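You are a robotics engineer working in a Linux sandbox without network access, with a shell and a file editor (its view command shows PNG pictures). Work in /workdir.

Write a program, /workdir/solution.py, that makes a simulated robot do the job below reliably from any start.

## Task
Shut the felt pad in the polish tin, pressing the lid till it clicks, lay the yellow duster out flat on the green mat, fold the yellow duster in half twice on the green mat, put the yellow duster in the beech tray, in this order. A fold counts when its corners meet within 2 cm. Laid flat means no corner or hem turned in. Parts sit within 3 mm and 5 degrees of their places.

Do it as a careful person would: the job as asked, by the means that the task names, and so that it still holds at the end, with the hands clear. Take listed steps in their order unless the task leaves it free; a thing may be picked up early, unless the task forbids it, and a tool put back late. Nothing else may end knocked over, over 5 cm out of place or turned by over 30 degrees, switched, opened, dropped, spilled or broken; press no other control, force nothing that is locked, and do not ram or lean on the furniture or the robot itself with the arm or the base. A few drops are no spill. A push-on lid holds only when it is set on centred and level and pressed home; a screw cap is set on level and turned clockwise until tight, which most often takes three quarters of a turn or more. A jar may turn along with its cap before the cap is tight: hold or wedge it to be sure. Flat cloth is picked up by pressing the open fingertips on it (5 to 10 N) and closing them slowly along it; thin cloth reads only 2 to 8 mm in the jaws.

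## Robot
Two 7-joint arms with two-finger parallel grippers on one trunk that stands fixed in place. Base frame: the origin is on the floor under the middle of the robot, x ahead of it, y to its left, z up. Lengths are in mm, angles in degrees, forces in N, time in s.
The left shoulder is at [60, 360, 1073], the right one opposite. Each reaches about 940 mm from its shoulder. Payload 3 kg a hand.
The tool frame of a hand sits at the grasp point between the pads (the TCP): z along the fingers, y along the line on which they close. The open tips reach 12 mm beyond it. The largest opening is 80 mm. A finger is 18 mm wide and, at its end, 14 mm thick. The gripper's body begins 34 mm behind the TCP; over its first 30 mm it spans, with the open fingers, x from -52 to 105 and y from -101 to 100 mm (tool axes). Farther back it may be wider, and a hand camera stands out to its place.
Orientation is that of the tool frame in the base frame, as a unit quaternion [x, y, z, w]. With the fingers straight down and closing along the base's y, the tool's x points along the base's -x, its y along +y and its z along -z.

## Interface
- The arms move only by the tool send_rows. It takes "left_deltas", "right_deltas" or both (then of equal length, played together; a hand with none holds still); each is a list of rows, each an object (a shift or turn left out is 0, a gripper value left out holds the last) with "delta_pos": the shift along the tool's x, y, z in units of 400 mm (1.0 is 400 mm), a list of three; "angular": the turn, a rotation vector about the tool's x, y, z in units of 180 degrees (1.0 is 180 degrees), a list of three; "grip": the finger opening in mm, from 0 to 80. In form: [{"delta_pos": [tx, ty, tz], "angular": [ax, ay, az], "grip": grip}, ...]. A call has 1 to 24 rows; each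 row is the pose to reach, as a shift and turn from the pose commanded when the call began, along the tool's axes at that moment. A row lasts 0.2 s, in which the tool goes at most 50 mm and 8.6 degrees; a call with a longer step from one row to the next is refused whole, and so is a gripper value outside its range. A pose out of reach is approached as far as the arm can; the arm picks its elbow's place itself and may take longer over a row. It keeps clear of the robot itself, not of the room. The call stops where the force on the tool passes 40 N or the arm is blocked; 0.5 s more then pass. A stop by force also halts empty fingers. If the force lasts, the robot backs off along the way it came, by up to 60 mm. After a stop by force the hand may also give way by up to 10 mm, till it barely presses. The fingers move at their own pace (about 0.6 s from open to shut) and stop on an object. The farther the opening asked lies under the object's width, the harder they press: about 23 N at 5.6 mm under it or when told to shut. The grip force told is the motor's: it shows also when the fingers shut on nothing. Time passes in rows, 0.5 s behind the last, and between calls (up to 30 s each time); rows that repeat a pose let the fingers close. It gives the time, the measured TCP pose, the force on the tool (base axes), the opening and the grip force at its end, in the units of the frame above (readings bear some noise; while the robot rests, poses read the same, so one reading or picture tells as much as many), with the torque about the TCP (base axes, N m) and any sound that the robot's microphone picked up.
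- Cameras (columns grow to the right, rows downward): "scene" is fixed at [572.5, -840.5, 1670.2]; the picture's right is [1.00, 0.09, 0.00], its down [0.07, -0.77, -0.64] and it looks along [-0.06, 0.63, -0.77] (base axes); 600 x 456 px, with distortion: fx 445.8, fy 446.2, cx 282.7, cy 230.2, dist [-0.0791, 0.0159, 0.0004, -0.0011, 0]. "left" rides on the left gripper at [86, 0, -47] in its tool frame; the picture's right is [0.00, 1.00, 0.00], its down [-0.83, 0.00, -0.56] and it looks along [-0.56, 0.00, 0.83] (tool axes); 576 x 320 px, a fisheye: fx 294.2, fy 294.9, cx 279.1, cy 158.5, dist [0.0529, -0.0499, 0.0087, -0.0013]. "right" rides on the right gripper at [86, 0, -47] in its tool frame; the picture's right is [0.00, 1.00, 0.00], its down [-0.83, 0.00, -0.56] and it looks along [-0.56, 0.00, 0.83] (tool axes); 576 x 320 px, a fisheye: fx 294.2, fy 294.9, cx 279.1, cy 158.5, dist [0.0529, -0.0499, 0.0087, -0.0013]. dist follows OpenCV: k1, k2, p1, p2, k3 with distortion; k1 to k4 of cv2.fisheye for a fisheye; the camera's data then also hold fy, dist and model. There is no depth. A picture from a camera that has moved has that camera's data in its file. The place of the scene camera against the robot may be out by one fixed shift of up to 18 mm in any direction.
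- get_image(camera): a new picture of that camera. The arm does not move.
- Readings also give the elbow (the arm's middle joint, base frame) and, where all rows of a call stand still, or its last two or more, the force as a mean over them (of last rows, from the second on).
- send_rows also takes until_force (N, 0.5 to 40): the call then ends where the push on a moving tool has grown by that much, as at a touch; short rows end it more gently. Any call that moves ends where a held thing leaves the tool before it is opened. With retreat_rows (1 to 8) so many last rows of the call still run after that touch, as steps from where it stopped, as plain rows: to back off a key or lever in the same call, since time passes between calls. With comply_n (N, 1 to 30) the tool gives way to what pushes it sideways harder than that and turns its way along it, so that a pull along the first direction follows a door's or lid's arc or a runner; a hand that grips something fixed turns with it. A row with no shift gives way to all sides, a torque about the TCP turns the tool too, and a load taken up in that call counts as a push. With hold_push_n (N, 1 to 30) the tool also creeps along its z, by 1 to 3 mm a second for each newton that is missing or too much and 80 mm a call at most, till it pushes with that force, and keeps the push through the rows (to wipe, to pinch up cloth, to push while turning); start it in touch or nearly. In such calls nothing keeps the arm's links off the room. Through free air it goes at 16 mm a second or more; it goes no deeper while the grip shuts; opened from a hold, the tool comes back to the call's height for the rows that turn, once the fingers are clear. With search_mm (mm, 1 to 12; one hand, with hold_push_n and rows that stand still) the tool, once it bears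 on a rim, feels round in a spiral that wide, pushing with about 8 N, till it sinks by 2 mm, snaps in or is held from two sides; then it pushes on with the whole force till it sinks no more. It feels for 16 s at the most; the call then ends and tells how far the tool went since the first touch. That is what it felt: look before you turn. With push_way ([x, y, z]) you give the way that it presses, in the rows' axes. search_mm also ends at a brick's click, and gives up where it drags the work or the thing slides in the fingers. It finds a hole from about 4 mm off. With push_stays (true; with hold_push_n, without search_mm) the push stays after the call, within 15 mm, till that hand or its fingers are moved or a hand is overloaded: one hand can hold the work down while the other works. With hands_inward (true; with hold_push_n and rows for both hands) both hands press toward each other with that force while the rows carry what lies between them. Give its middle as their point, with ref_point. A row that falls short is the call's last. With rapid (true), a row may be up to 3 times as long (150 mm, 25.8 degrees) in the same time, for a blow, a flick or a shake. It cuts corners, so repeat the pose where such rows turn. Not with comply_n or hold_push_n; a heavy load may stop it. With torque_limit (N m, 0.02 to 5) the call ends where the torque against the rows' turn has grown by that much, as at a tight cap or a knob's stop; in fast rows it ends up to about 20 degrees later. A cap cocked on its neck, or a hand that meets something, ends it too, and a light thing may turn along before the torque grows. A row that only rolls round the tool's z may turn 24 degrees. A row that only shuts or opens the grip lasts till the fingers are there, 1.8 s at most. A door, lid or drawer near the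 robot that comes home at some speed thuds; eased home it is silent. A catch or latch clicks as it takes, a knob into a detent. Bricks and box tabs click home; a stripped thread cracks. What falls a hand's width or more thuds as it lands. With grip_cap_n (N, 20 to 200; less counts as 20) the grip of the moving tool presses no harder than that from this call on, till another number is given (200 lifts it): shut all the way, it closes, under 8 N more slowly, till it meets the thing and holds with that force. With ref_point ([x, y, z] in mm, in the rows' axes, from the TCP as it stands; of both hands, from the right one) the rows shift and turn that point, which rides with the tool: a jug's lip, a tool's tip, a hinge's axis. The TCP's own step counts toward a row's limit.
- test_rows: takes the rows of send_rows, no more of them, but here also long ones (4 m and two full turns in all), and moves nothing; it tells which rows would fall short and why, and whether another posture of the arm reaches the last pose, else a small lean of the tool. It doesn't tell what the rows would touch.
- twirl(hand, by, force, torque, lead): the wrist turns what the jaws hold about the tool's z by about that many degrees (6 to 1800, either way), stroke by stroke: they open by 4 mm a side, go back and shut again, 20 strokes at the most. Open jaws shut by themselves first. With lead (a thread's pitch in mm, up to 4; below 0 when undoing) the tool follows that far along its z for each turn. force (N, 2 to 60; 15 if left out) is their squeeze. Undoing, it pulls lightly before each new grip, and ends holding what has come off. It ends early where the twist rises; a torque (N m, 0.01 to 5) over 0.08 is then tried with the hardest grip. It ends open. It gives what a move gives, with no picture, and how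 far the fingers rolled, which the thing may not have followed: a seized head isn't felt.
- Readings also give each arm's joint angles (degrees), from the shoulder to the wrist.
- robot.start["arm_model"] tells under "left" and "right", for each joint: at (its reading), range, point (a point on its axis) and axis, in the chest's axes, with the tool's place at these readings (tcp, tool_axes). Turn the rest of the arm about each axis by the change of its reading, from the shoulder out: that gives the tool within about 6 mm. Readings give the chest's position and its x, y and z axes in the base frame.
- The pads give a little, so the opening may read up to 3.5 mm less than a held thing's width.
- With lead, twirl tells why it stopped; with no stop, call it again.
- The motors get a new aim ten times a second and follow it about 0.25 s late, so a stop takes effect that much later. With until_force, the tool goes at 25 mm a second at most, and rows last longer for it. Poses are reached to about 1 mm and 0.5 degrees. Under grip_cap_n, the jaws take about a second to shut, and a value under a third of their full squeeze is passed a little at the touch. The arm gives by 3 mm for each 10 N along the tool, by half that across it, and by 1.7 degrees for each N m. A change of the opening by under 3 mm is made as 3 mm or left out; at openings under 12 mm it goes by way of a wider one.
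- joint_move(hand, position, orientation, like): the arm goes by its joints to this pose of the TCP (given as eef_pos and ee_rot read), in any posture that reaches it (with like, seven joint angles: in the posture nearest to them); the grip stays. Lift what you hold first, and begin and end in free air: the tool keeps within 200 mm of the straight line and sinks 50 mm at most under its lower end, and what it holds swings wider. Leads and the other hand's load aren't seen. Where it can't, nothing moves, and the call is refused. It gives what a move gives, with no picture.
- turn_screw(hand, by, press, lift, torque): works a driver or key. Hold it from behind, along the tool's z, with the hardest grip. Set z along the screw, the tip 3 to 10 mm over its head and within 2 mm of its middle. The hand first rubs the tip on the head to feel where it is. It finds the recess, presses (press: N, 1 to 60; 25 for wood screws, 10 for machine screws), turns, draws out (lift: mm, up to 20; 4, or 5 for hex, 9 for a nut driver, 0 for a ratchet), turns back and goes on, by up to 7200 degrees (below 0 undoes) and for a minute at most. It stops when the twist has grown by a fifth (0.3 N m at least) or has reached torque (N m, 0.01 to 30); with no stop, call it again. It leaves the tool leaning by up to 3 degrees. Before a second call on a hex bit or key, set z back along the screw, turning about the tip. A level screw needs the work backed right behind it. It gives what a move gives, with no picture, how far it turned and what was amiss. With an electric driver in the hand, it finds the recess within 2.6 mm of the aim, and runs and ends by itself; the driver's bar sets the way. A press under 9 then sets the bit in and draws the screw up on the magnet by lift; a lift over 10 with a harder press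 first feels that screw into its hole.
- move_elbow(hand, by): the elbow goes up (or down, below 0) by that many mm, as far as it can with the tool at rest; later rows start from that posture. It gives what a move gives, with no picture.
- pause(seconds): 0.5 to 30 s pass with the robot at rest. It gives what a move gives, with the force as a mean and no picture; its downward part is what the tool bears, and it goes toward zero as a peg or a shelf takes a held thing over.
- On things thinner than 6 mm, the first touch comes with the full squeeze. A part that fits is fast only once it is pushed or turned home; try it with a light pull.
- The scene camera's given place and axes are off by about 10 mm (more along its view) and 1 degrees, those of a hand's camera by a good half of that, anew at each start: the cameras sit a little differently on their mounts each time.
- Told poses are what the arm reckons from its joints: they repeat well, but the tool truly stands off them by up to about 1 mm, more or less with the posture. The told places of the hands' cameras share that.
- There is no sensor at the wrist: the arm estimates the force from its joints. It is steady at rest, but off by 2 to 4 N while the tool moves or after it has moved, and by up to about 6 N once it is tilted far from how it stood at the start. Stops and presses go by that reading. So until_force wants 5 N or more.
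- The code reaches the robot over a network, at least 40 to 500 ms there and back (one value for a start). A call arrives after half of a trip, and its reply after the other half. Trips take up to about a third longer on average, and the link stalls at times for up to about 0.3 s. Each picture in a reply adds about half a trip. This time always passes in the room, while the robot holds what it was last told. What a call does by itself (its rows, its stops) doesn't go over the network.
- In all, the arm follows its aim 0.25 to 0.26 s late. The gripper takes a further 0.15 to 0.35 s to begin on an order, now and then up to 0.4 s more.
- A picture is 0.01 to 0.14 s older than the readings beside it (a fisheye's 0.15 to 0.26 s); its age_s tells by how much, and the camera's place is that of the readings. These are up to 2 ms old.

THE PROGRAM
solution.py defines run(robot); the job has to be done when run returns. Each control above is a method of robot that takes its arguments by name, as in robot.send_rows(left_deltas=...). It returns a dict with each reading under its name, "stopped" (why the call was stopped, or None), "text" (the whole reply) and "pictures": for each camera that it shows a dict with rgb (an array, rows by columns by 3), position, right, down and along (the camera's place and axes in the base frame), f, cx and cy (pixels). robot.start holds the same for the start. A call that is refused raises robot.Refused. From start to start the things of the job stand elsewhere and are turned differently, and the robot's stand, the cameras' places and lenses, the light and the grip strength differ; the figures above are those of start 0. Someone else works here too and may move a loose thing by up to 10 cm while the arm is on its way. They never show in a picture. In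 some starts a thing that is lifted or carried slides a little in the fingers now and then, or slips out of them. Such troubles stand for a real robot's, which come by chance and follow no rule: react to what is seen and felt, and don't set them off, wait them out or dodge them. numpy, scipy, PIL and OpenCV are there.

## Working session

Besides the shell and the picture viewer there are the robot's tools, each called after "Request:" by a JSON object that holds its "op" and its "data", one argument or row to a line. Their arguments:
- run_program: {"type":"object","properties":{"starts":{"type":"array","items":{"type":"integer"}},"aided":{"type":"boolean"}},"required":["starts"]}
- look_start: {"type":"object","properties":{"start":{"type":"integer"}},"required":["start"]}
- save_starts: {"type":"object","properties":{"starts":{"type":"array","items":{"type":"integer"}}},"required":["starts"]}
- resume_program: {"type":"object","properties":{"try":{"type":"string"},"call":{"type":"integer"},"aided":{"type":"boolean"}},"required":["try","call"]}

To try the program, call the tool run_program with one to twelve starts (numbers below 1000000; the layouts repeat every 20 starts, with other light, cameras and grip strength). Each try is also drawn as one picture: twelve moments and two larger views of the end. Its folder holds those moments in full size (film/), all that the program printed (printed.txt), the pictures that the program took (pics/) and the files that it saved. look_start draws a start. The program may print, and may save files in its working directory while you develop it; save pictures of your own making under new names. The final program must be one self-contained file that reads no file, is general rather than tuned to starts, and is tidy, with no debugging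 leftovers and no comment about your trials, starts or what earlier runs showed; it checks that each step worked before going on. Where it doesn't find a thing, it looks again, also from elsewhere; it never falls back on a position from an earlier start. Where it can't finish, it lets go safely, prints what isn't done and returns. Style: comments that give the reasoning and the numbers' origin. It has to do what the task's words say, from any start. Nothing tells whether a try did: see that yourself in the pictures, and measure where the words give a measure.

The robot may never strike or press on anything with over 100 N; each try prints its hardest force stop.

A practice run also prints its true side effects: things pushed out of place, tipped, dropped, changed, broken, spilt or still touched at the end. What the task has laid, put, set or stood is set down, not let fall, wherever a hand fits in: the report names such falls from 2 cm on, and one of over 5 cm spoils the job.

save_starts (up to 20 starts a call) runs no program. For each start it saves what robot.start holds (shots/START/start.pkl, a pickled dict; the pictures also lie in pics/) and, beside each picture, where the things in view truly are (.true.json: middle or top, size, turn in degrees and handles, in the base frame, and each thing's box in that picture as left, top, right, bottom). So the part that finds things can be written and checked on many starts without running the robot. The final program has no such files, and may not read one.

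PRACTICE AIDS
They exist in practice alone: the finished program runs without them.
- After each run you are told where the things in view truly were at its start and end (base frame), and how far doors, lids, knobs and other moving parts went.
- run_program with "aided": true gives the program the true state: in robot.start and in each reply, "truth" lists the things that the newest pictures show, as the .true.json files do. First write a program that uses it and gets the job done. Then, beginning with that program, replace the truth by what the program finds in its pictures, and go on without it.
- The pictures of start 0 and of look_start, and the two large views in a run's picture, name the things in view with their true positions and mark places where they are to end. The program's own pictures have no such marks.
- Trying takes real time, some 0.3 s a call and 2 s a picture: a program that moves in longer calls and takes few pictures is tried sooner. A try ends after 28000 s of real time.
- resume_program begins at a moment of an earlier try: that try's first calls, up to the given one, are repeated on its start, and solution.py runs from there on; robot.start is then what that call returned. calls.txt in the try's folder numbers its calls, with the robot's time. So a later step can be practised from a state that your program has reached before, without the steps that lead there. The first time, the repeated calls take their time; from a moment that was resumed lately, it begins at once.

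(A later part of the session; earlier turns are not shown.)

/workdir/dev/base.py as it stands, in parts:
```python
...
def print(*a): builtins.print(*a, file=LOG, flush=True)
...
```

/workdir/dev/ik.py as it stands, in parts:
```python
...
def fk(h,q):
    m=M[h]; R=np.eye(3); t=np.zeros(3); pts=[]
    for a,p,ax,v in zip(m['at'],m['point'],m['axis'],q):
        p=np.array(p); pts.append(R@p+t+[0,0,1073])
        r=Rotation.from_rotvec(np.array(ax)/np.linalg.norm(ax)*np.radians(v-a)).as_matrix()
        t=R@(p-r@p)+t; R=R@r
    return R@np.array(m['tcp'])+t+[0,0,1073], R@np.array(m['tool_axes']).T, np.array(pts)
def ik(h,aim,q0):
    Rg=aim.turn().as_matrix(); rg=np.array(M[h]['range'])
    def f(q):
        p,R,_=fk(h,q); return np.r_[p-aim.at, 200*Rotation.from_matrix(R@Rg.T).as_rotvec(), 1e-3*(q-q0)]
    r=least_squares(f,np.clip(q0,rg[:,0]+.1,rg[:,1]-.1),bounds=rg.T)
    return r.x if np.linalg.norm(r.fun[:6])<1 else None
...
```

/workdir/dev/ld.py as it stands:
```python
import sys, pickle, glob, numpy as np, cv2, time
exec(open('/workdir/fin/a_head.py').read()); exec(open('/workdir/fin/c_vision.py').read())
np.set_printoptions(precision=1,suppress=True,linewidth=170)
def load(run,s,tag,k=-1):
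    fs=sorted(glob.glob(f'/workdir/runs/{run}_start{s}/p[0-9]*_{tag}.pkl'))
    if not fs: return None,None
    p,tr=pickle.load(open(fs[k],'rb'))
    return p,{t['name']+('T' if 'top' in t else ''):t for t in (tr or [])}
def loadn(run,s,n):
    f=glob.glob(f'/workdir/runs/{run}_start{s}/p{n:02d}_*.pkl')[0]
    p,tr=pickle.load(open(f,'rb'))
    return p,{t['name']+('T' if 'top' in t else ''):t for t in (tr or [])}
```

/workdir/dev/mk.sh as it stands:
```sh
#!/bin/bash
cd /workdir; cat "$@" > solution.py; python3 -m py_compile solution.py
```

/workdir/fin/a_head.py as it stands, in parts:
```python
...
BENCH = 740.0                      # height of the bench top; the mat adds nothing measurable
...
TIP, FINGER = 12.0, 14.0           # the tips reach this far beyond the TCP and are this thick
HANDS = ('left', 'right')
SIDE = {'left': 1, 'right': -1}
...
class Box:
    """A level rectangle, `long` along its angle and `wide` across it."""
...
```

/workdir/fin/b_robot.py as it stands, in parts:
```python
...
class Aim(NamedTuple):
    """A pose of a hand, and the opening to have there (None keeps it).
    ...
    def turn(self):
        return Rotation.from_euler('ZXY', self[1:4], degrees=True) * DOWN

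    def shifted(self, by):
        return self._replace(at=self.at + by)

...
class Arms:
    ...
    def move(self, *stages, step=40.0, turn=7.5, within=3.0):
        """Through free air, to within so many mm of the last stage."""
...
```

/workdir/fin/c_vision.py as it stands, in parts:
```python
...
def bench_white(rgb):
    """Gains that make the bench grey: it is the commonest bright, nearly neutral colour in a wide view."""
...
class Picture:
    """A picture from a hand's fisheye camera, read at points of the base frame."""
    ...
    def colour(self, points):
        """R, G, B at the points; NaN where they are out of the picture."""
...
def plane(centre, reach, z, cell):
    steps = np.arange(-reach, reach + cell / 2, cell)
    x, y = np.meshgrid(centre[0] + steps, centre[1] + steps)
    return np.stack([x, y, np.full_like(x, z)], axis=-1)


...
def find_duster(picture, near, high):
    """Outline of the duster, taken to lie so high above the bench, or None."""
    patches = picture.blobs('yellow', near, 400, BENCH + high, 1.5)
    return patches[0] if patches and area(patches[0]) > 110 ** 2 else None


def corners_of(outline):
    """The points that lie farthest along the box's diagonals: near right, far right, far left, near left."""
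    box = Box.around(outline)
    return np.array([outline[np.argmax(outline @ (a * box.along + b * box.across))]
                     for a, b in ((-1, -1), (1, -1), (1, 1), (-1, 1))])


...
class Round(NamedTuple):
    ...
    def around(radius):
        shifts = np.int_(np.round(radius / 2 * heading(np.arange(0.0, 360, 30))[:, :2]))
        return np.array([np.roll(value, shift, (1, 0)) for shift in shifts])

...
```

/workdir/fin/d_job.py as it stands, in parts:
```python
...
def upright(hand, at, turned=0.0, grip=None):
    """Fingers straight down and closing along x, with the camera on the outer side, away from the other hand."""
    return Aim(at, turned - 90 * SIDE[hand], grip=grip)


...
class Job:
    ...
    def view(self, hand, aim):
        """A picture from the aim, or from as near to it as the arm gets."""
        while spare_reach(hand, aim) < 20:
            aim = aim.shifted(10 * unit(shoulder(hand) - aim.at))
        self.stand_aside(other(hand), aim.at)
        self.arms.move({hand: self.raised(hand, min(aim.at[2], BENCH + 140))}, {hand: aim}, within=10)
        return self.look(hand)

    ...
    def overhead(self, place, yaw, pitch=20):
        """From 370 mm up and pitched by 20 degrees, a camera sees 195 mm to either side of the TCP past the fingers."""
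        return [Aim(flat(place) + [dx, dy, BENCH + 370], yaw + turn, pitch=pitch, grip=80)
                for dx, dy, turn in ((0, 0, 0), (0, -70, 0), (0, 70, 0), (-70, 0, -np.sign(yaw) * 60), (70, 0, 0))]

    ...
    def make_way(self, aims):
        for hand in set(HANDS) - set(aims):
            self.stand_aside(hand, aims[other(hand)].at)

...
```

```bash
cd /workdir; python dev/rep.py 032; grep -n "short by" -B3 runs/032_start4/log.txt | tail -20 | cut -c1-300; echo;  sed -n '/fold_twice\/hook/,$p' runs/032_start10/log.txt | cut -c1-330 | head -30
```

```text
4    SHORT#148fetch_duster/push_board SHORT#149fetch_duster/push_board SHORT#150fetch_duster/push_board 
      Stopped: a place is out of reach. [lay the duster flat]
10   p35flat[244,388,418,0.9] p36flat[277,410,430,0.96] p37flat[301,436,429,1.0] p38flat[300,433,427,1.0] p39h[6,8] p40h[6,8] p41h[5,7] hook[2.7, 1.8] p42h[5,8] hook[2.7, 1.8] p43h[5,9] SHORT#236fold_twice/hook SHORT#238fold_twice/hook hook[2.4, 1.8] SHORT#246fold_twice/see_duster SHORT#247fold_twice/see_duster SHORT#248fold_twice/see_duster SHORT#251see_tray/stand_aside SHORT#252see_tray/stand_aside SHORT#253see_tray/stand_aside SHORT#256see_tray/stand_aside SHORT#257see_tray/stand_aside SHORT#258see_tray/stand_aside SHORT#261see_tray/stand_aside SHORT#262see_tray/stand_aside SHORT#263see_tray/stand_aside 
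      Stopped: a place is out of reach. [fold it again]
111-#144 t=199.8 see_board/stand_aside n=6  r [480.4, -260.7, 1009.7] F[0, 0, 0] o79.8   
112-#145 t=202.5 push_board/see_board n=7  l [628.6, 140.9, 1109.5] F[0, -1, 0] o80.0   
113-#147 PIC p34_push_board-see_board left ([[457, -178, 741], [414, -114, 741], [709, -87, 751], [751, -150, 741]], 0.39, 760.0)
114:#148 t=206.4 fetch_duster/push_board n=12  l [777.8, -5.2, 885.8] F[-1, -2, 1] o0.0   ['left hand out of reach, approached as far as the arm can: row 8 (row 8: the arm is stretched; short by 12.0 mm and 1.0 degrees)']
115:#149 t=207.9 fetch_duster/push_board n=7  l [777.8, -6.6, 876.6] F[-1, 0, 0] o0.0   ['left hand out of reach, approached as far as the arm can: row 1 (row 1: the arm is stretched; short by 10.0 mm and 0.0 degrees)']
116:#150 t=208.7 fetch_duster/push_board n=7  l [777.7, -6.3, 873.4] F[-1, -1, 1] o0.0   ['left hand out of reach, approached as far as the arm can: row 1 (row 1: the arm is stretched; short by 15.0 mm and 0.0 degrees)']

#208 t=358.8 fold_twice/hook n=14  l [314.6, 48.8, 831.0] F[2, 0, 0] o55.8 r [314.7, -61.0, 830.2] F[1, 2, 1] o56.4   
#209 t=361.1 fold_twice/hook n=7  l [240.9, 48.7, 748.2] F[0, 0, 2] o55.8 r [240.2, -61.0, 748.9] F[1, 1, 2] o56.4   
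#210 t=363.3 fold_twice/hook n=7  l [266.4, 48.9, 748.6] F[0, 0, 0] o55.8 r [266.6, -60.6, 748.5] F[0, 2, 2] o56.4   
#211 t=366.2 fold_twice/hook n=10  l [278.4, 48.4, 771.6] F[0, 0, 0] o55.8 r [279.1, -61.2, 771.7] F[0, 1, 0] o56.4   
#212 t=369.3 fold_twice/hook n=11 {'grip_cap_n': 40} l [254.1, 48.4, 763.0] F[2, 0, 1] o2.7 r [254.1, -60.9, 763.2] F[2, 0, 2] o1.8   
#213 t=371.1 fold_twice/unhook n=1 {'grip_cap_n': 40} l [254.0, 48.4, 762.9] F[2, 0, 1] o39.6 r [254.0, -60.6, 763.4] F[1, 0, 2] o39.9   
#214 t=372.4 fold_twice/unhook n=2  l [242.6, 48.2, 763.1] F[2, 0, 2] o39.6 r [242.1, -60.9, 763.5] F[3, 2, 0] o39.9   
#215 t=373.8 fold_twice/unhook n=2  l [261.7, 47.5, 832.6] F[0, 0, -1] o39.6 r [262.1, -60.4, 833.0] F[0, 0, 0] o39.9   
#216 t=377.5 see_duster/stand_aside n=13  r [478.5, -403.4, 1011.1] F[-2, 1, -1] o39.9   
#217 t=381.0 fold_twice/see_duster n=10  l [427.3, -2.7, 1110.0] F[0, -1, 1] o79.5   
#219 PIC p42_fold_twice-see_duster left ([[558, -68, 741], [554, -71, 742], [246, -76, 744], [253, -72, 741]], 0.53, 757.0)
#220 t=387.3 fold_twice/hook n=13  l [314.0, 50.0, 830.9] F[1, 1, 1] o55.5 r [314.2, -60.4, 831.0] F[1, 1, 2] o55.8   
#221 t=389.5 fold_twice/hook n=7  l [241.4, 48.2, 748.2] F[1, 0, 1] o55.5 r [240.6, -59.8, 748.9] F[0, 3, 1] o55.8   
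#222 t=390.6 fold_twice/hook n=1  l [241.5, 49.7, 748.7] F[1, 0, 1] o55.5 r [241.5, -60.7, 749.3] F[0, 3, 1] o55.8   
#223 t=391.6 fold_twice/hook n=1  l [240.0, 49.2, 748.7] F[1, 0, 0] o55.5 r [240.3, -59.7, 748.0] F[2, 2, 2] o55.8   
#224 t=393.8 fold_twice/hook n=7  l [266.1, 48.5, 749.1] F[0, 0, 0] o55.5 r [265.9, -60.6, 748.4] F[-1, 2, 0] o55.8   
#225 t=396.6 fold_twice/hook n=10  l [279.3, 49.2, 771.0] F[0, 0, 0] o55.5 r [278.5, -60.8, 772.3] F[1, 2, 1] o55.8   
#226 t=399.7 fold_twice/hook n=11 {'grip_cap_n': 40} l [253.8, 49.1, 762.9] F[3, -1, 1] o2.7 r [254.6, -60.8, 763.2] F[2, 2, 1] o1.8   
#227 t=401.1 fold_twice/unhook n=1 {'grip_cap_n': 40} l [253.8, 49.1, 762.9] F[3, -1, 1] o39.6 r [254.3, -60.6, 763.2] F[2, 2, 0] o39.9   
#228 t=402.3 fold_twice/unhook n=2  l [242.0, 48.7, 763.2] F[2, -1, 0] o39.6 r [242.8, -60.5, 763.4] F[1, 1, 0] o39.9   
#229 t=403.7 fold_twice/unhook n=2  l [261.8, 48.4, 832.8] F[0, 0, -2] o39.6 r [262.5, -60.3, 832.9] F[0, 0, 0] o39.9   
#230 t=408.0 see_duster/stand_aside n=13  r [479.9, -400.0, 1011.7] F[-2, 2, -2] o39.9   
#231 t=411.8 fold_twice/see_duster n=10  l [426.5, -0.9, 1111.2] F[-1, 0, 0] o79.5   
#233 PIC p43_fold_twice-see_duster left ([[558, -68, 741], [554, -71, 742], [245, -76, 744], [253, -72, 741]], 0.53, 757.0)
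#234 t=418.5 fold_twice/hook n=13  l [313.9, 50.9, 829.9] F[1, 0, 0] o55.5 r [316.6, -59.5, 829.0] F[3, 2, 2] o55.8   
#235 t=421.7 fold_twice/hook n=7  l [241.0, 48.8, 750.4] F[1, 0, 1] o55.5 r [240.3, -59.8, 749.3] F[2, 1, 1] o55.8   
#236 t=422.7 fold_twice/hook n=1  l [241.0, 48.8, 750.3] F[1, 0, 1] o55.5 r [241.0, -60.3, 748.3] F[0, 1, 0] o55.8   ['left hand out of reach, approached as far as the arm can: row 1 (row 1: joint 6 at its end (1 is at the shoulder); short by 3.0 mm and 0.0 degrees)']
#237 t=423.8 fold_twice/hook n=1  l [240.9, 48.7, 749.3] F[0, 0, 1] o55.5 r [240.8, -58.7, 748.4] F[1, 0, 0] o55.8   
#238 t=425.2 fold_twice/hook n=7  l [247.4, 49.7, 750.3] F[0, 1, 0] o55.5 r [251.5, -59.0, 748.8] F[0, 1, 1] o55.8   ['left hand out of reach, approached as far as the arm can: row 3 (row 3: joint 6 at its end (1 is at the shoulder); short by 4.0 mm and 0.0 degrees)']
#239 t=426.2 fold_twice/hook n=1  l [266.2, 49.4, 749.1] F[0, 0, 1] o55.5 r [265.7, -60.2, 749.1] F[0, 1, 1] o55.8   
```

```bash
cd /workdir; sed -n '/^#239/,$p' runs/032_start10/log.txt | cut -c1-330 | head -14; sed -n '/^#12[0-9]/,/^#143/p' runs/032_start4/log.txt | cut -c1-200; grep -n "def push_board" -A22 dev/lib3.py | cut -c1-240;  grep -n "board" dev/lib3.py | cut -c1-260 | head -20
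```

```text
#239 t=426.2 fold_twice/hook n=1  l [266.2, 49.4, 749.1] F[0, 0, 1] o55.5 r [265.7, -60.2, 749.1] F[0, 1, 1] o55.8   
#240 t=429.0 fold_twice/hook n=10  l [278.7, 50.1, 770.6] F[0, 1, -1] o55.5 r [278.9, -59.0, 771.7] F[2, 1, 0] o55.8   
#241 t=432.1 fold_twice/hook n=11 {'grip_cap_n': 40} l [254.9, 49.9, 763.0] F[2, -1, 1] o2.4 r [254.3, -59.6, 763.0] F[4, 1, 0] o1.8   
#242 t=433.5 fold_twice/unhook n=1 {'grip_cap_n': 40} l [254.9, 49.9, 763.0] F[2, -1, 1] o39.6 r [254.3, -59.6, 763.1] F[4, 1, 0] o39.9   
#243 t=434.7 fold_twice/unhook n=2  l [243.1, 49.9, 763.4] F[2, 0, 0] o39.6 r [242.4, -59.8, 762.8] F[3, 1, 0] o39.9   
#244 t=436.0 fold_twice/unhook n=2  l [262.9, 49.8, 834.0] F[1, 0, -2] o39.6 r [262.9, -59.2, 832.6] F[0, 2, 0] o39.9   
#245 t=440.4 see_duster/stand_aside n=13  r [477.8, -402.0, 1010.9] F[0, 1, -2] o39.9   
#246 t=444.6 fold_twice/see_duster n=10  l [303.5, 37.2, 936.8] F[1, 0, 0] o79.5   ['left hand out of reach, approached as far as the arm can: row 5 (row 5: joint 5, 6 at its end (1 is at the shoulder); short by 37.0 mm and 5.0 degrees']
#247 t=445.6 fold_twice/see_duster n=11  l [305.1, 37.7, 936.7] F[1, 0, 0] o79.5   ['left hand out of reach, approached as far as the arm can: row 1 (row 1: joint 5, 6 at its end (1 is at the shoulder); short by 18.0 mm and 3.0 degrees']
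#248 t=446.6 fold_twice/see_duster n=11  l [305.7, 37.1, 937.8] F[1, 0, -1] o79.5   ['left hand out of reach, approached as far as the arm can: row 1 (row 1: joint 5, 6 at its end (1 is at the shoulder); short by 18.0 mm and 3.0 degrees']
#249 t=449.0 let_go n=1 {'grip_cap_n': 40} l [305.7, 37.1, 937.8] F[1, 0, 0] o39.6 r [477.6, -401.9, 1011.1] F[-1, 0, 0] o39.9   
#250 t=450.0 let_go n=1  l [305.7, 37.1, 937.8] F[1, 0, -1] o39.6 r [477.6, -401.9, 1011.1] F[-1, 0, 0] o39.9   
#251 t=451.3 see_tray/stand_aside n=6  l [309.4, 38.9, 937.6] F[1, 0, 0] o39.6   ['left hand out of reach, approached as far as the arm can: row 2 (row 2: joint 5, 6 at its end (1 is at the shoulder); short by 35.0 mm and 6.0 degrees']
#252 t=452.3 see_tray/stand_aside n=10  l [312.6, 39.7, 938.7] F[0, 0, -2] o39.6   ['left hand out of reach, approached as far as the arm can: row 1 (row 1: joint 5, 6 at its end (1 is at the shoulder); short by 16.0 mm and 3.0 degrees']
#120 t=164.0 make_room/slide_tray n=1 {'grip_cap_n': 40} r [524.0, -218.8, 762.6] F[-2, 0, 1] o5.8   
#121 t=165.8 make_room/slide_tray n=6  r [566.2, -313.3, 762.6] F[0, 0, 0] o5.8   
#122 t=166.8 slide_tray/release n=1 {'grip_cap_n': 40} r [566.2, -313.3, 762.6] F[0, -1, 0] o21.8   
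#123 t=167.8 slide_tray/release n=2  r [565.8, -313.2, 818.0] F[1, 0, -1] o21.8   
#124 t=170.2 slide_tray/see_tray n=9  r [566.9, -428.2, 1111.0] F[-1, 1, 0] o79.8   
#126 PIC p30_slide_tray-see_tray right ([[449, 163, 741], [399, 227, 741], [692, 274, 743], [737, 204, 753]], 0.38, 776.0)
#127 t=172.5 fetch_duster/see_board n=2  l [628.4, 139.8, 1110.9] F[-1, 0, 0] o80.0   
#129 PIC p31_fetch_duster-see_board left ([[449, 163, 741], [399, 227, 741], [692, 274, 743], [737, 204, 753]], 0.38, 776.0)
#130 t=175.1 fetch_duster/see_duster n=4  l [704.1, 167.2, 1110.0] F[-2, 1, 1] o80.0   
#132 PIC p32_fetch_duster-see_duster left ([[449, 163, 741], [399, 227, 741], [692, 274, 743], [737, 204, 753]], 0.38, 776.0)
#133 t=178.7 fetch_duster/land n=9  l [608.9, 212.3, 806.7] F[-1, -2, 1] o80.0   
#134 t=180.3 fetch_duster/land n=4  l [609.5, 211.8, 775.7] F[0, 0, 3] o80.0   
#135 t=182.9 fetch_duster/press n=10 {'hold_push_n': 5} l [554.6, 57.9, 773.6] F[-1, 1, -1] o80.0   
#136 t=184.3 lay_flat/fetch_duster n=4  l [554.6, 55.8, 757.7] F[0, -1, 2] o80.0   
#137 t=186.2 fetch_duster/press n=6 {'hold_push_n': 5} l [535.2, -1.1, 755.7] F[1, 0, 2] o80.0   
#138 t=189.0 fetch_duster/press n=11 {'hold_push_n': 5} l [622.0, -159.9, 755.4] F[1, 0, 5] o80.0   
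#139 t=190.0 lay_flat/fetch_duster n=2  l [622.3, -159.2, 812.5] F[-1, 0, 1] o80.0   
#140 t=193.4 see_duster/stand_aside n=14  l [478.7, 269.9, 1010.1] F[-2, -2, -1] o80.0   
#141 t=196.6 fetch_duster/see_duster n=13  r [588.5, -129.8, 1110.8] F[0, 1, 0] o79.8   
#143 PIC p33_fetch_duster-see_duster right ([[457, -178, 741], [414, -114, 741], [709, -87, 751], [751, -150, 741]], 0.39, 760.0)
23:    low = rect(*board(), 360, 170)[:, 1].min() - mat[1]; high = rect(*tray(), 236, 236)[:, 1].max() - mat[1]
30:    view(b, 'left', pos('yellow duster'), -90, 1060, 'onboard')
32:    bc, ba = board(); B = rect(bc, ba, 360, 170)
43:        view(b, 'left', board()[0] + V(0, -60), -90, 1060, 'board')
44:        bc, ba = board(); nb = dirn(ba + 90); sg = -np.sign(ba)
48:        b.go(left=[(b.cmd['left'][0] - nb * 10,), (b.cmd['left'][0] - nb * 10 + Z * 100,)]); upd(b); say('   board', int(need), (board()[0] - bc).round(), int(board()[1] - ba), int(rect(*board(), 360, 170)[:, 1].min() - mat[1] - L))
```

```bash
cd /workdir; sed -n 20,62p dev/lib3.py | cut -c1-260; cat > /tmp/v1.py <<'E'
exec(open('/workdir/dev/ld.py').read())
from PIL import Image
p,tr=loadn('032',10,41)
pic=Picture(p,bench_white(p['rgb']),np.zeros(6))
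g=plane(np.array([400,0,0]),200,BENCH+4,0.5)
im=np.nan_to_num(pic.colour(g)).clip(0,255).astype(np.uint8).copy()
o=find_duster(pic,np.array([400,0,0.]),4); b=Box.around(o)
print(b.centre,b.angle,b.long,b.wide,corners_of(o),tr['yellow duster'])
P=lambda q:(int((q[0]-200)*2),int((q[1]+200)*2))
for q in o: cv2.circle(im,P(q),0,(0,0,255))
for q in tr['yellow duster']['own_corners']: cv2.circle(im,P(q),3,(255,0,0))
cv2.line(im,P((248,-200)),P((248,200)),(255,255,255))
Image.fromarray(im).save('viz/a.png')
E
python /tmp/v1.py
```

```text
HOME = {}
def fetch(b):
    mat = flat(W0['green mattop']['top'])
    low = rect(*board(), 360, 170)[:, 1].min() - mat[1]; high = rect(*tray(), 236, 236)[:, 1].max() - mat[1]
    L = np.clip(low - 175, -30, 40); home = None
    b.go(right=([450, -450, 1000], tool(0)))
    if high + 180 < L: L = max(high + 180, min(L, 19))
    else: way = plan_tray(mat[1] + L - 180); HOME['way'] = way[-2::-1] + [tray()]; move_tray(b, way)
    goal = mat + V(0, L); print('lane', L, low, high)
    b.go(right=([goal[0] - 60, goal[1] - 330, 1000], tool(60)))
    view(b, 'left', pos('yellow duster'), -90, 1060, 'onboard')
    q = np.array(W0['yellow duster']['corners']); c = pos('yellow duster'); q = q[np.argsort(q[:, 0])]; u = unit(q[2:].mean(0) - q[:2].mean(0))
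    bc, ba = board(); B = rect(bc, ba, 360, 170)
    cands = [(abs(k) + 3 * abs(l - 12), c + k * u + l * perp(u)) for k in range(-110, 111, 5) for l in range(-15, 21, 5)]
    p = min([x for x in cands if max(outside(B, x[1] + s * 47 * u) for s in (1, -1)) < -10], key=lambda x: x[0])[1]; print('press offset', p - c)
    b.go(left=(p + Z * 900, tool(ang(u) - 90)))
    press(b, 'left', p, 770, tool(ang(u) - 90))
    nb = dirn(ba - 90); p1 = p + nb * (85 + 22 - (p - bc) @ nb)
    glide(b, 'left', p1, tool(ba - 90))
    b.go(step=5, opts=dict(until_force=5), left=(flat(b.cmd['left'][0]) + Z * 745,)); b.show('left', 'retouch')
    glide(b, 'left', flat(b.cmd['left'][0]) + nb * 60, tool(ba - 90))
    glide(b, 'left', goal + V((p - c) @ u, -30), tool(-90)); rise(b, ['left'], 60)
    if low < L + 170:
        view(b, 'left', board()[0] + V(0, -60), -90, 1060, 'board')
        bc, ba = board(); nb = dirn(ba + 90); sg = -np.sign(ba)
        q = bc - nb * 85 + sg * dirn(ba) * (140 if abs(ba) > 8 else 60); need = L + 175 - low
        b.go(left=[(q - nb * 25 + Z * 850, tool(ba - 90), 0), (q - nb * 25 + Z * 759,)])
        b.go(step=10, left=(q + nb * (need * .85 - 9) + Z * 759,)); b.show('left', 'pushed')
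        b.go(left=[(b.cmd['left'][0] - nb * 10,), (b.cmd['left'][0] - nb * 10 + Z * 100,)]); upd(b); say('   board', int(need), (board()[0] - bc).round(), int(board()[1] - ba), int(rect(*board(), 360, 170)[:, 1].min() - mat[1] - L))
    view(b, 'left', goal, -90, 1060, 'strip0'); b.last['truth'] = b.truth; st(b, 'strip0')
    oc = duster(); e, n = frame(oc); p = oc[0] + 131 * e + 42 * n; a0 = ang(e) - 12
    press(b, 'left', p, 750, tool(a0 - 90))
    glide(b, 'left', goal, tool(a0 - 90 - 45 - ang(e) / 2)); glide(b, 'left', goal + V(-128, 0), tool(-192)); rise(b, ['left'], 60)
    view(b, 'left', goal, -90, 1060, 'strip1'); b.last['truth'] = b.truth; st(b, 'strip1')
    return goal
def unpleat(b, goal, cap):
    oc = duster(); e, n = frame(oc); o = oc[0]; S = [[int((c - o) @ e), int((c - o) @ n)] for c in oc[1:]]
    P = lambda s, t, z=0: o + s * e + t * n + Z * z
    a = {'left': (S[0][0] + 27, S[0][1] - 32), 'right': (232, 24)}; z1 = {'left': (27, 275), 'right': (268, 270)}; hh = 115
    sp = {h: (P(*a[h]), tool(ang(n) - sg * 90)) for h, sg in SG}; Ws = {h: 38 for h in H}
    ready(b, sp); land(b, sp, Ws, 746); gather(b, sp, Ws, cap=cap); print('  tt', S, [(b.last[h + '_opening'], b.last[h + '_grasp_force']) for h in H])
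    def w(k, z, g=0): return {h: (P(*(np.array(a[h]) * (1 - k) + np.array(z1[h]) * k), 755 + z), sp[h][1], g) for h in H}
    b.go(step=30, **seq(w(.12, hh * .65), w(.5, hh), w(.85, hh * .7), w(1.04, 30))); b.go(step=10, **w(1, 6)); show2(b, H, 'opened'); st(b, 'pulled')
[390.1  -1.7   0. ] 0.6944602131843567 316.61309814453125 158.00657653808594 [[246.  -74.5   0. ]
 [547.5 -62.5   0. ]
 [541.5  78.5   0. ]
 [232.5  72.5   0. ]] {'name': 'yellow duster', 'centre': [400.0, -1.0, 743.0], 'corners': [[243.0, 74.0, 751.0], [248.0, -77.0, 743.0], [558.0, -68.0, 741.0], [550.0, 78.0, 753.0]], 'top_z': 757.0, 'own_corners': [[558.0, -68.0, 741.0], [554.0, -71.0, 742.0], [248.0, -77.0, 743.0], [254.0, -73.0, 741.0]], 'lies_open': 0.52}
```

View /workdir/viz/a.png

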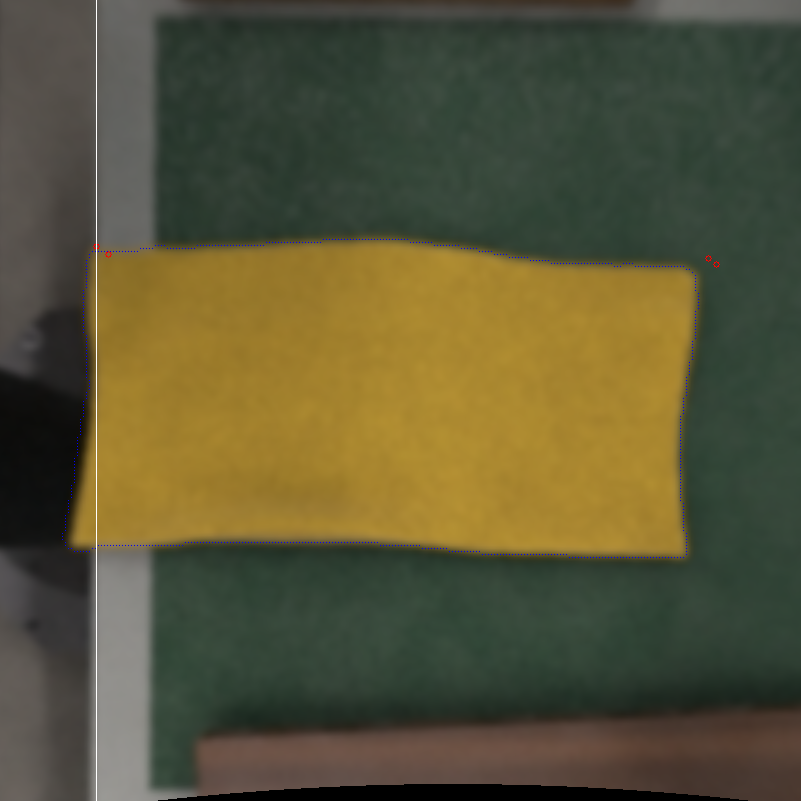

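```bash
cd /workdir; cat > dev/x4.py <<'E'
def run(robot):
    np.set_printoptions(precision=0, suppress=True, linewidth=170)
    J = Job(robot); A = J.arms; edge = 248.0
    def show(tag, hs=HANDS):
        s = A.state
        print(tag.ljust(7), *[f"{h[0]} z{s[h+'_elbow'][2]:.0f} q{np.array(s[h+'_joint angles'])}" for h in hs], [l[60:130] for l in s['text'].split('\n') if 'short' in l] or '')
    for drop, ys, leans, deep, roll in [(70, {'left': 49, 'right': -56}, {'left': 12, 'right': 8.4}, 12, 20), (120, {'left': 49, 'right': -56}, {'left': 12, 'right': 8.4}, 12, 20),
                                        (120, {'left': 100, 'right': -5}, {'left': 12, 'right': 8.4}, 12, 20), (120, {'right': -60}, {'right': 0}, 15, 19)]:
        print('---', drop, ys)
        J.view('left', J.overhead([428, 0, 0], -90)[0]); show('view')
        def stage(x, z, opening=56):
            aims = {}
            for hand, y in ys.items():
                aim = Aim(np.array([edge + x, y, BENCH + z]), -90 * SIDE[hand], roll * SIDE[hand], -leans[hand])
                aims[hand] = aim.shifted(aim.turn().apply([0, SIDE[hand] * opening / 2, -TIP]))._replace(grip=opening)
            return aims
        ready = {hand: upright(hand, np.array([edge + 125, y + 30 * SIDE[hand], BENCH + 160])) for hand, y in ys.items()}
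        try:
            J.make_way(ready); A.move(ready); show('ready')
            for h in ys:
                A.state = robot.move_elbow(hand=h, by=1390 - drop - A.state[h + '_elbow'][2])
            show('elbow')
            A.move(stage(45, 70)); show('45')
            A.move(stage(-17 - deep, 25), stage(-17 - deep, -deep), step=20, within=1); show('down')
            A.move(stage(-4, -deep), step=4, within=5); show('in')
            A.move(stage(3, 4), stage(9, 11), step=3, within=5); A.move(stage(9, 11, 4)); show('shut')
            def st(x, high, roll): return {hand: upright(hand, np.array([x, y + 2.5 * SIDE[hand], BENCH + high]))._replace(roll=roll * SIDE[hand], pitch=-leans[hand]) for hand, y in ys.items()}
            A.move(st(edge + 25, 60, roll), st(edge + 75, 110, 11), st(385, 120, 0), st(455, 100, -10), st(510, 70, -20), step=20); show('over')
        except Unfinished as e: show(str(e))
E
sh dev/mk.sh fin/a_head.py fin/b_robot.py fin/c_vision.py fin/d_job.py dev/x4.py
```

```text
(no output)
```

Request:
{"op": "run_program", "data": {
  "starts": [10],
  "aided": true
}}

```text
start 10: the program ran to its end; ended at 124 s after 52 calls; force stops 0; side effects: none; picture: runs/033_start10/film.png
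truly, at the start (base frame, mm): polish tin middle [582.0, -373.0, 760.0], turned -51.0 degrees; felt pad middle [704.0, -296.0, 749.0], turned -123.0 degrees; red tin lid middle [755.0, -384.0, 748.0], turned 90.0 degrees; yellow duster middle [467.0, 292.0, 764.0], its own corners [[344.0, 233.0, 761.0], [297.0, 298.0, 759.0], [591.0, 354.0, 770.0], [639.0, 281.0, 761.0]], 37% lying open; green mat top [488.0, 0.0, 740.0], turned -90.0 degrees; beech tray top [407.0, -306.0, 746.0], turned -89.0 degrees; beech tray middle [407.0, -306.0, 753.0], turned -89.0 degrees; polished walnut board middle [490.0, 244.0, 750.0], turned -93.0 degrees; raised ash panel middle [583.0, 485.0, 808.0], turned -90.0 degrees; raised ash panel middle [513.0, 485.0, 808.0], turned -90.0 degrees
truly, at the end (base frame, mm): polish tin middle [582.0, -373.0, 760.0], turned -51.0 degrees; felt pad middle [704.0, -296.0, 749.0], turned -123.0 degrees; red tin lid middle [755.0, -384.0, 748.0], turned 90.0 degrees; yellow duster middle [467.0, 292.0, 764.0], its own corners [[344.0, 233.0, 761.0], [297.0, 298.0, 759.0], [591.0, 354.0, 770.0], [639.0, 281.0, 761.0]], 37% lying open; green mat top [488.0, 0.0, 740.0], turned -90.0 degrees; beech tray top [407.0, -306.0, 746.0], turned -89.0 degrees; polished walnut board middle [490.0, 244.0, 750.0], turned -93.0 degrees; raised ash panel middle [513.0, 485.0, 808.0], turned -90.0 degrees; beech tray middle [407.0, -306.0, 753.0], turned -89.0 degrees; raised ash panel middle [583.0, 485.0, 808.0], turned -90.0 degrees; oak end rail middle [368.0, 460.0, 750.0], turned -91.0 degrees; oak double grooved rail middle [368.0, 530.0, 750.0], turned -88.0 degrees; oak end rail middle [368.0, 600.0, 750.0], turned -85.0 degrees
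107.] 
ready   l z1263 q[126. -53. -88. 146. -66.  62.  -3.] r z1201 q[-43. -67.  87. 147.  74.  72. -98.] 
elbow   l z1264 q[126. -53. -88. 146. -66.  62.  -3.] r z1264 q[-42. -53.  88. 148.  66.  61. -94.] 
45      l z1268 q[ 136.  -49. -102.  156. -112.   46.   35.] r z1221 q[ -29.  -58.  107.  155.  104.   35. -101.] 
down    l z1215 q[ 154.  -57. -117.  158. -130.   56.   53.] r z1174 q[-24. -63. 124. 154. 122.  31. -98.] 
in      l z1217 q[ 152.  -56. -118.  155. -129.   53.   50.] r z1146 q[-26. -69. 122. 153. 122.  37. -98.] 
shut    l z1230 q[ 151.  -54. -115.  158. -127.   52.   50.] r z1164 q[-22. -66. 120. 155. 119.  36. -95.] 
over    l z1149 q[ 143.  -71. -110.  115.  -54.   61.  -28.] r z1200 q[ -92.  -61.  113.  112.   72.   82. -102.] 
--- 120 {'left': 100, 'right': -5}
view    l z1330 q[152. -37. -85. 105. -42. 100. -14.] r z1262 q[ -83.  -58.   70.  142.   56.   76. -107.] 
ready   l z1258 q[115. -56. -85. 152. -68.  62.  -7.] r z1194 q[-44. -68.  89. 140.  74.  74. -92.] 
elbow   l z1271 q[114. -53. -85. 152. -66.  60.  -8.] r z1273 q[-44. -50.  92. 141.  64.  59. -87.] 
45      l z1276 q[ 124.  -48.  -99.  162. -115.   43.   31.] r z1224 q[-32. -57. 109. 149.  98.  32. -94.] 
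down    l z1244 q[ 147.  -50. -119.  163. -136.   50.   55.] r z1231 q[ -40.  -50.  132.  144.  116.   15. -102.] 
in      l z1248 q[ 146.  -49. -120.  160. -135.   46.   52.] r z1223 q[ -43.  -53.  130.  143.  115.   18. -104.] 
shut    l z1261 q[ 144.  -47. -116.  163. -132.   46.   53.] r z1241 q[ -40.  -49.  129.  145.  112.   16. -102.] 
over    l z1187 q[ 138.  -63. -113.  120.  -48.   57.  -34.] r z1235 q[-99. -51. 126. 108.  62.  72. -93.] 
--- 120 {'right': -60}
view    l z1353 q[150. -28. -88. 106. -36.  95. -20.] r z1336 q[-74. -40.  65. 144.  41.  63. -97.] 
ready   l z1269 q[ 85. -57. -70. 142. -55.  76. -12.] r z1296 q[-41. -46.  88. 149.  62.  54. -92.] 
elbow   l z1269 q[ 85. -57. -70. 142. -55.  76. -12.] r z1268 q[-42. -52.  88. 148.  66.  60. -94.] 
45      l z1269 q[ 85. -57. -70. 142. -55.  76. -12.] r z1209 q[-28. -60. 106. 154.  90.  38. -88.] 
down    l z1269 q[ 85. -57. -70. 142. -55.  76. -12.] r z1171 q[-24. -64. 124. 153. 105.  33. -83.] 
in      l z1269 q[ 85. -57. -70. 142. -55.  76. -12.] r z1131 q[-25. -72. 121. 152. 107.  41. -85.] 
shut    l z1269 q[ 85. -57. -70. 142. -54.  76. -12.] r z1148 q[-21. -69. 119. 154. 104.  40. -82.] 
over    l z1269 q[ 85. -57. -70. 142. -54.  76. -12.] r z1186 q[-90. -64. 111. 110.  66.  82. -99.]
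```

```bash
cd /workdir; head -12 runs/033_start10/printed.txt
```

```text
--- 70 {'left': 49, 'right': -56}
view    l z1386 q[ 30.   2.  20. 109. -13.  85. -38.] r z1399 q[  4. -17. -10. 147.  -4.  50. -62.] 
ready   l z1393 q[ 27.  -4.  15. 152.   1.  31. -49.] r z1394 q[ 28.  -4.  14. 153.   2.  31. -50.] 
elbow   l z1354 q[124. -28. -87. 149. -45.  42. -16.] r z1323 q[-41. -38.  87. 149.  55.  49. -87.] 
45      l z1359 q[ 158.  -19. -119.  153. -111.   19.   50.] r z1296 q[ -38.  -40.  113.  154.  102.   17. -108.] 
down    l z1226 q[ 156.  -54. -118.  157. -129.   53.   55.] r z1227 q[ -35.  -52.  129.  151.  125.   21. -109.] 
in      l z1212 q[ 152.  -57. -117.  155. -129.   53.   49.] r z1148 q[-26. -69. 122. 153. 122.  38. -99.] 
shut    l z1223 q[ 150.  -56. -114.  158. -127.   53.   49.] r z1164 q[-22. -66. 120. 155. 119.  36. -96.] 
over    l z1146 q[ 142.  -72. -109.  116.  -55.   62.  -27.] r z1201 q[ -92.  -60.  113.  113.   72.   81. -102.] 
--- 120 {'left': 49, 'right': -56}
view    l z1328 q[152. -38. -85. 105. -42. 100. -14.] r z1263 q[ -84.  -58.   70.  142.   55.   76. -107.] 
ready   l z1263 q[126. -53. -88. 146. -66.  62.  -3.] r z1201 q[-43. -67.  87. 147.  74.  72. -98.] 
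```

```bash
cd /workdir; cat > /tmp/i.py <<'E'
exec(open('/workdir/dev/ik.py').read().split("if __name__")[0])
for h,y in (('left',80),('right',-86)):
    for q0 in ([-16,44,60,157,-123,49,60],[-30,50,70,150,-60,60,0]):
        q=ik(h,Aim(np.array([373,y,960.]),-90*SIDE[h]),np.array(q0,float)); print(h,q,fk(h,q)[2][3])
E
python /tmp/i.py
python - <<'E'
s=open('/workdir/dev/x4.py').read()
s=s.replace("""            J.make_way(ready); A.move(ready); show('ready')
            for h in ys:
                A.state = robot.move_elbow(hand=h, by=1390 - drop - A.state[h + '_elbow'][2])
            show('elbow')
""","""            J.make_way(ready)
            for h, a in ready.items():
                t = A.state['time']
                A.state = robot.joint_move(hand=h, position=list(a.at + 60 * Z), orientation=list(a.turn().as_quat()), like=[-25, 35, 70, 145, -45, 55, -15]); print(A.state['time'] - t, A.state['stopped'])
            show('joint'); A.move(ready); show('ready')
""").replace("for drop, ys,","for edge, ys,").replace("[(70,","[(248,").replace("(120, {'left': 49","(298, {'left': 49").replace("(120, {'left': 100","(248, {'left': 100").replace("(120, {'right'","(248, {'right'").replace("'---', drop","'---', edge").replace("15, 19)]","15, 19), (348, {'left': 20, 'right': -85}, {'left': 12, 'right': 8.4}, 12, 20)]")
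s=s.replace("print(tag.ljust(7),","tag in ('view','joint','down','in','over') and print(tag.ljust(5),").replace("show(str(e))","print(e); show('in')")
open('/workdir/dev/x4.py','w').write(s)
E
sh dev/mk.sh fin/a_head.py fin/b_robot.py fin/c_vision.py fin/d_job.py dev/x4.py
```

```text
left [-55.  70. 102. 144. -69.  81.  -0.] [ 294.  552. 1196.]
left [-59.  56. 103. 145. -60.  69.  -5.] [ 259.  533. 1265.]
right [-56.  71. 103. 145. -69.  82.  -1.] [ 291. -557. 1194.]
right [-60.  56. 103. 146. -60.  69.  -6.] [ 256. -539. 1263.]
```

```bash
cd /workdir; sed -i 's/like=\[-25, 35, 70, 145, -45, 55, -15\]/like=[-50, 45, 95, 145, -50, 60, -10]/' dev/x4.py; sh dev/mk.sh fin/a_head.py fin/b_robot.py fin/c_vision.py fin/d_job.py dev/x4.py
```

```text
(no output)
```

Request:
{"op": "run_program", "data": {
  "starts": [10],
  "aided": true
}}

```text
start 10: the program ran to its end; ended at 140 s after 60 calls; force stops 2, the hardest at 40 N; side effects: none; picture: runs/034_start10/film.png
truly, at the start (base frame, mm): polish tin middle [582.0, -373.0, 760.0], turned -51.0 degrees; felt pad middle [704.0, -296.0, 749.0], turned -123.0 degrees; red tin lid middle [755.0, -384.0, 748.0], turned 90.0 degrees; yellow duster middle [467.0, 292.0, 764.0], its own corners [[344.0, 233.0, 761.0], [297.0, 298.0, 759.0], [591.0, 354.0, 770.0], [639.0, 281.0, 761.0]], 37% lying open; green mat top [488.0, 0.0, 740.0], turned -90.0 degrees; beech tray top [407.0, -306.0, 746.0], turned -89.0 degrees; beech tray middle [407.0, -306.0, 753.0], turned -89.0 degrees; polished walnut board middle [490.0, 244.0, 750.0], turned -93.0 degrees; raised ash panel middle [583.0, 485.0, 808.0], turned -90.0 degrees; raised ash panel middle [513.0, 485.0, 808.0], turned -90.0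 degrees
truly, at the end (base frame, mm): polish tin middle [582.0, -373.0, 760.0], turned -51.0 degrees; felt pad middle [704.0, -296.0, 749.0], turned -123.0 degrees; red tin lid middle [755.0, -384.0, 748.0], turned 90.0 degrees; yellow duster middle [467.0, 292.0, 764.0], its own corners [[344.0, 233.0, 761.0], [297.0, 298.0, 759.0], [591.0, 354.0, 770.0], [639.0, 281.0, 761.0]], 37% lying open; green mat top [488.0, 0.0, 740.0], turned -90.0 degrees; beech tray top [407.0, -306.0, 746.0], turned -89.0 degrees; beech tray middle [407.0, -306.0, 753.0], turned -89.0 degrees; polished walnut board middle [490.0, 244.0, 750.0], turned -93.0 degrees; oak end rail middle [368.0, 460.0, 750.0], turned -91.0 degrees
   58.  154. -127.   43.   57.] r z1274 q[ -18.   43.   58.  154. -123.   44.   56.] 
over  l z1185 q[-34.  63.  66. 116. -46.  56. -32.] r z1193 q[-33.  62.  65. 115. -46.  58. -32.] 
--- 298 {'left': 49, 'right': -56}
view  l z1353 q[-30.  28.  92. 106. -36.  95. -19.] r z1303 q[-112.   49.  112.  143.  -49.   69.  -28.] 
2.3999999999999986 None
3.200000000000003 None
joint l z1308 q[-58.  44.  98. 139. -52.  61. -15.] r z1309 q[-60.  44.  99. 140. -52.  61. -16.] 
a move was stopped (stopped in row 7 (left hand): the force on the tool passed its limit at 40 N (the readings are from after the stop); the commanded pose is now the measured one)
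in    l z1269 q[ -26.   45.   62.  153. -124.   42.   50.] r z1276 q[ -24.   43.   62.  153. -119.   43.   48.] 
--- 248 {'left': 100, 'right': -5}
view  l z1358 q[-30.  26.  91. 107. -34.  94. -21.] r z1378 q[ 46. -27. -51. 146. -26.  54. -46.] 
2.700000000000003 None
5.299999999999997 None
joint l z1302 q[-74.  49. 109. 152. -53.  62. -14.] r z1317 q[-52.  42.  99. 141. -50.  59.  -8.] 
down  l z1254 q[ -31.   48.   60.  163. -135.   48.   57.] r z1272 q[  -4.   43.   56.  149. -115.   45.   59.] 
in    l z1257 q[ -33.   47.   60.  160. -135.   45.   55.] r z1272 q[  -6.   43.   55.  147. -116.   42.   56.] 
over  l z1192 q[-41.  62.  66. 120. -46.  56. -35.] r z1182 q[-25.  63.  64. 110. -45.  59. -29.] 
--- 248 {'right': -60}
view  l z1356 q[-30.  27.  91. 106. -34.  94. -20.] r z1301 q[-111.   50.  111.  143.  -49.   69.  -28.] 
3.0 None
joint l z1275 q[-96.  56. 110. 142. -54.  75. -13.] r z1311 q[-65.  45. 105. 147. -52.  61. -11.] 
down  l z1275 q[-96.  56. 110. 142. -54.  75. -13.] r z1283 q[  -9.   41.   57.  154. -108.   47.   54.] 
in    l z1275 q[-96.  56. 110. 142. -54.  75. -13.] r z1283 q[ -12.   41.   56.  152. -108.   46.   50.] 
over  l z1275 q[-96.  56. 110. 142. -54.  75. -13.] r z1203 q[-28.  59.  63. 112. -46.  65. -30.] 
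--- 348 {'left': 20, 'right': -85}
view  l z1358 q[-30.  26.  91. 107. -34.  94. -20.] r z1304 q[-111.   49.  112.  143.  -49.   69.  -28.] 
2.4000000000000057 None
3.3000000000000114 None
joint l z1339 q[-45.  32.  85. 130. -40.  54. -25.] r z1301 q[-60.  45.  94. 135. -53.  62. -22.] 
a move was stopped (stopped in row 7 (left hand): the force on the tool passed its limit at 40 N (the readings are from after the stop); the commanded pose is now the measured one)
in    l z1293 q[ -10.   37.   49.  143. -119.   28.   51.] r z1264 q[ -34.   46.   62.  152. -121.   41.   39.]
```

```bash
cd /workdir; head -22 runs/034_start10/printed.txt
```

```text
--- 248 {'left': 49, 'right': -56}
view  l z1386 q[ 30.   2.  20. 108. -14.  85. -37.] r z1399 q[  4. -17. -10. 147.  -4.  50. -62.] 
4.199999999999999 None
4.200000000000001 None
joint l z1310 q[-62.  45. 104. 146. -52.  61. -10.] r z1310 q[-64.  45. 105. 147. -52.  61. -11.] 
down  l z1262 q[ -18.   46.   59.  156. -127.   46.   60.] r z1272 q[ -16.   44.   59.  156. -123.   46.   60.] 
in    l z1264 q[ -19.   45.   58.  154. -127.   43.   57.] r z1274 q[ -18.   43.   58.  154. -123.   44.   56.] 
over  l z1185 q[-34.  63.  66. 116. -46.  56. -32.] r z1193 q[-33.  62.  65. 115. -46.  58. -32.] 
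--- 298 {'left': 49, 'right': -56}
view  l z1353 q[-30.  28.  92. 106. -36.  95. -19.] r z1303 q[-112.   49.  112.  143.  -49.   69.  -28.] 
2.3999999999999986 None
3.200000000000003 None
joint l z1308 q[-58.  44.  98. 139. -52.  61. -15.] r z1309 q[-60.  44.  99. 140. -52.  61. -16.] 
a move was stopped (stopped in row 7 (left hand): the force on the tool passed its limit at 40 N (the readings are from after the stop); the commanded pose is now the measured one)
in    l z1269 q[ -26.   45.   62.  153. -124.   42.   50.] r z1276 q[ -24.   43.   62.  153. -119.   43.   48.] 
--- 248 {'left': 100, 'right': -5}
view  l z1358 q[-30.  26.  91. 107. -34.  94. -21.] r z1378 q[ 46. -27. -51. 146. -26.  54. -46.] 
2.700000000000003 None
5.299999999999997 None
joint l z1302 q[-74.  49. 109. 152. -53.  62. -14.] r z1317 q[-52.  42.  99. 141. -50.  59.  -8.] 
down  l z1254 q[ -31.   48.   60.  163. -135.   48.   57.] r z1272 q[  -4.   43.   56.  149. -115.   45.   59.] 
in    l z1257 q[ -33.   47.   60.  160. -135.   45.   55.] r z1272 q[  -6.   43.   55.  147. -116.   42.   56.] 
```

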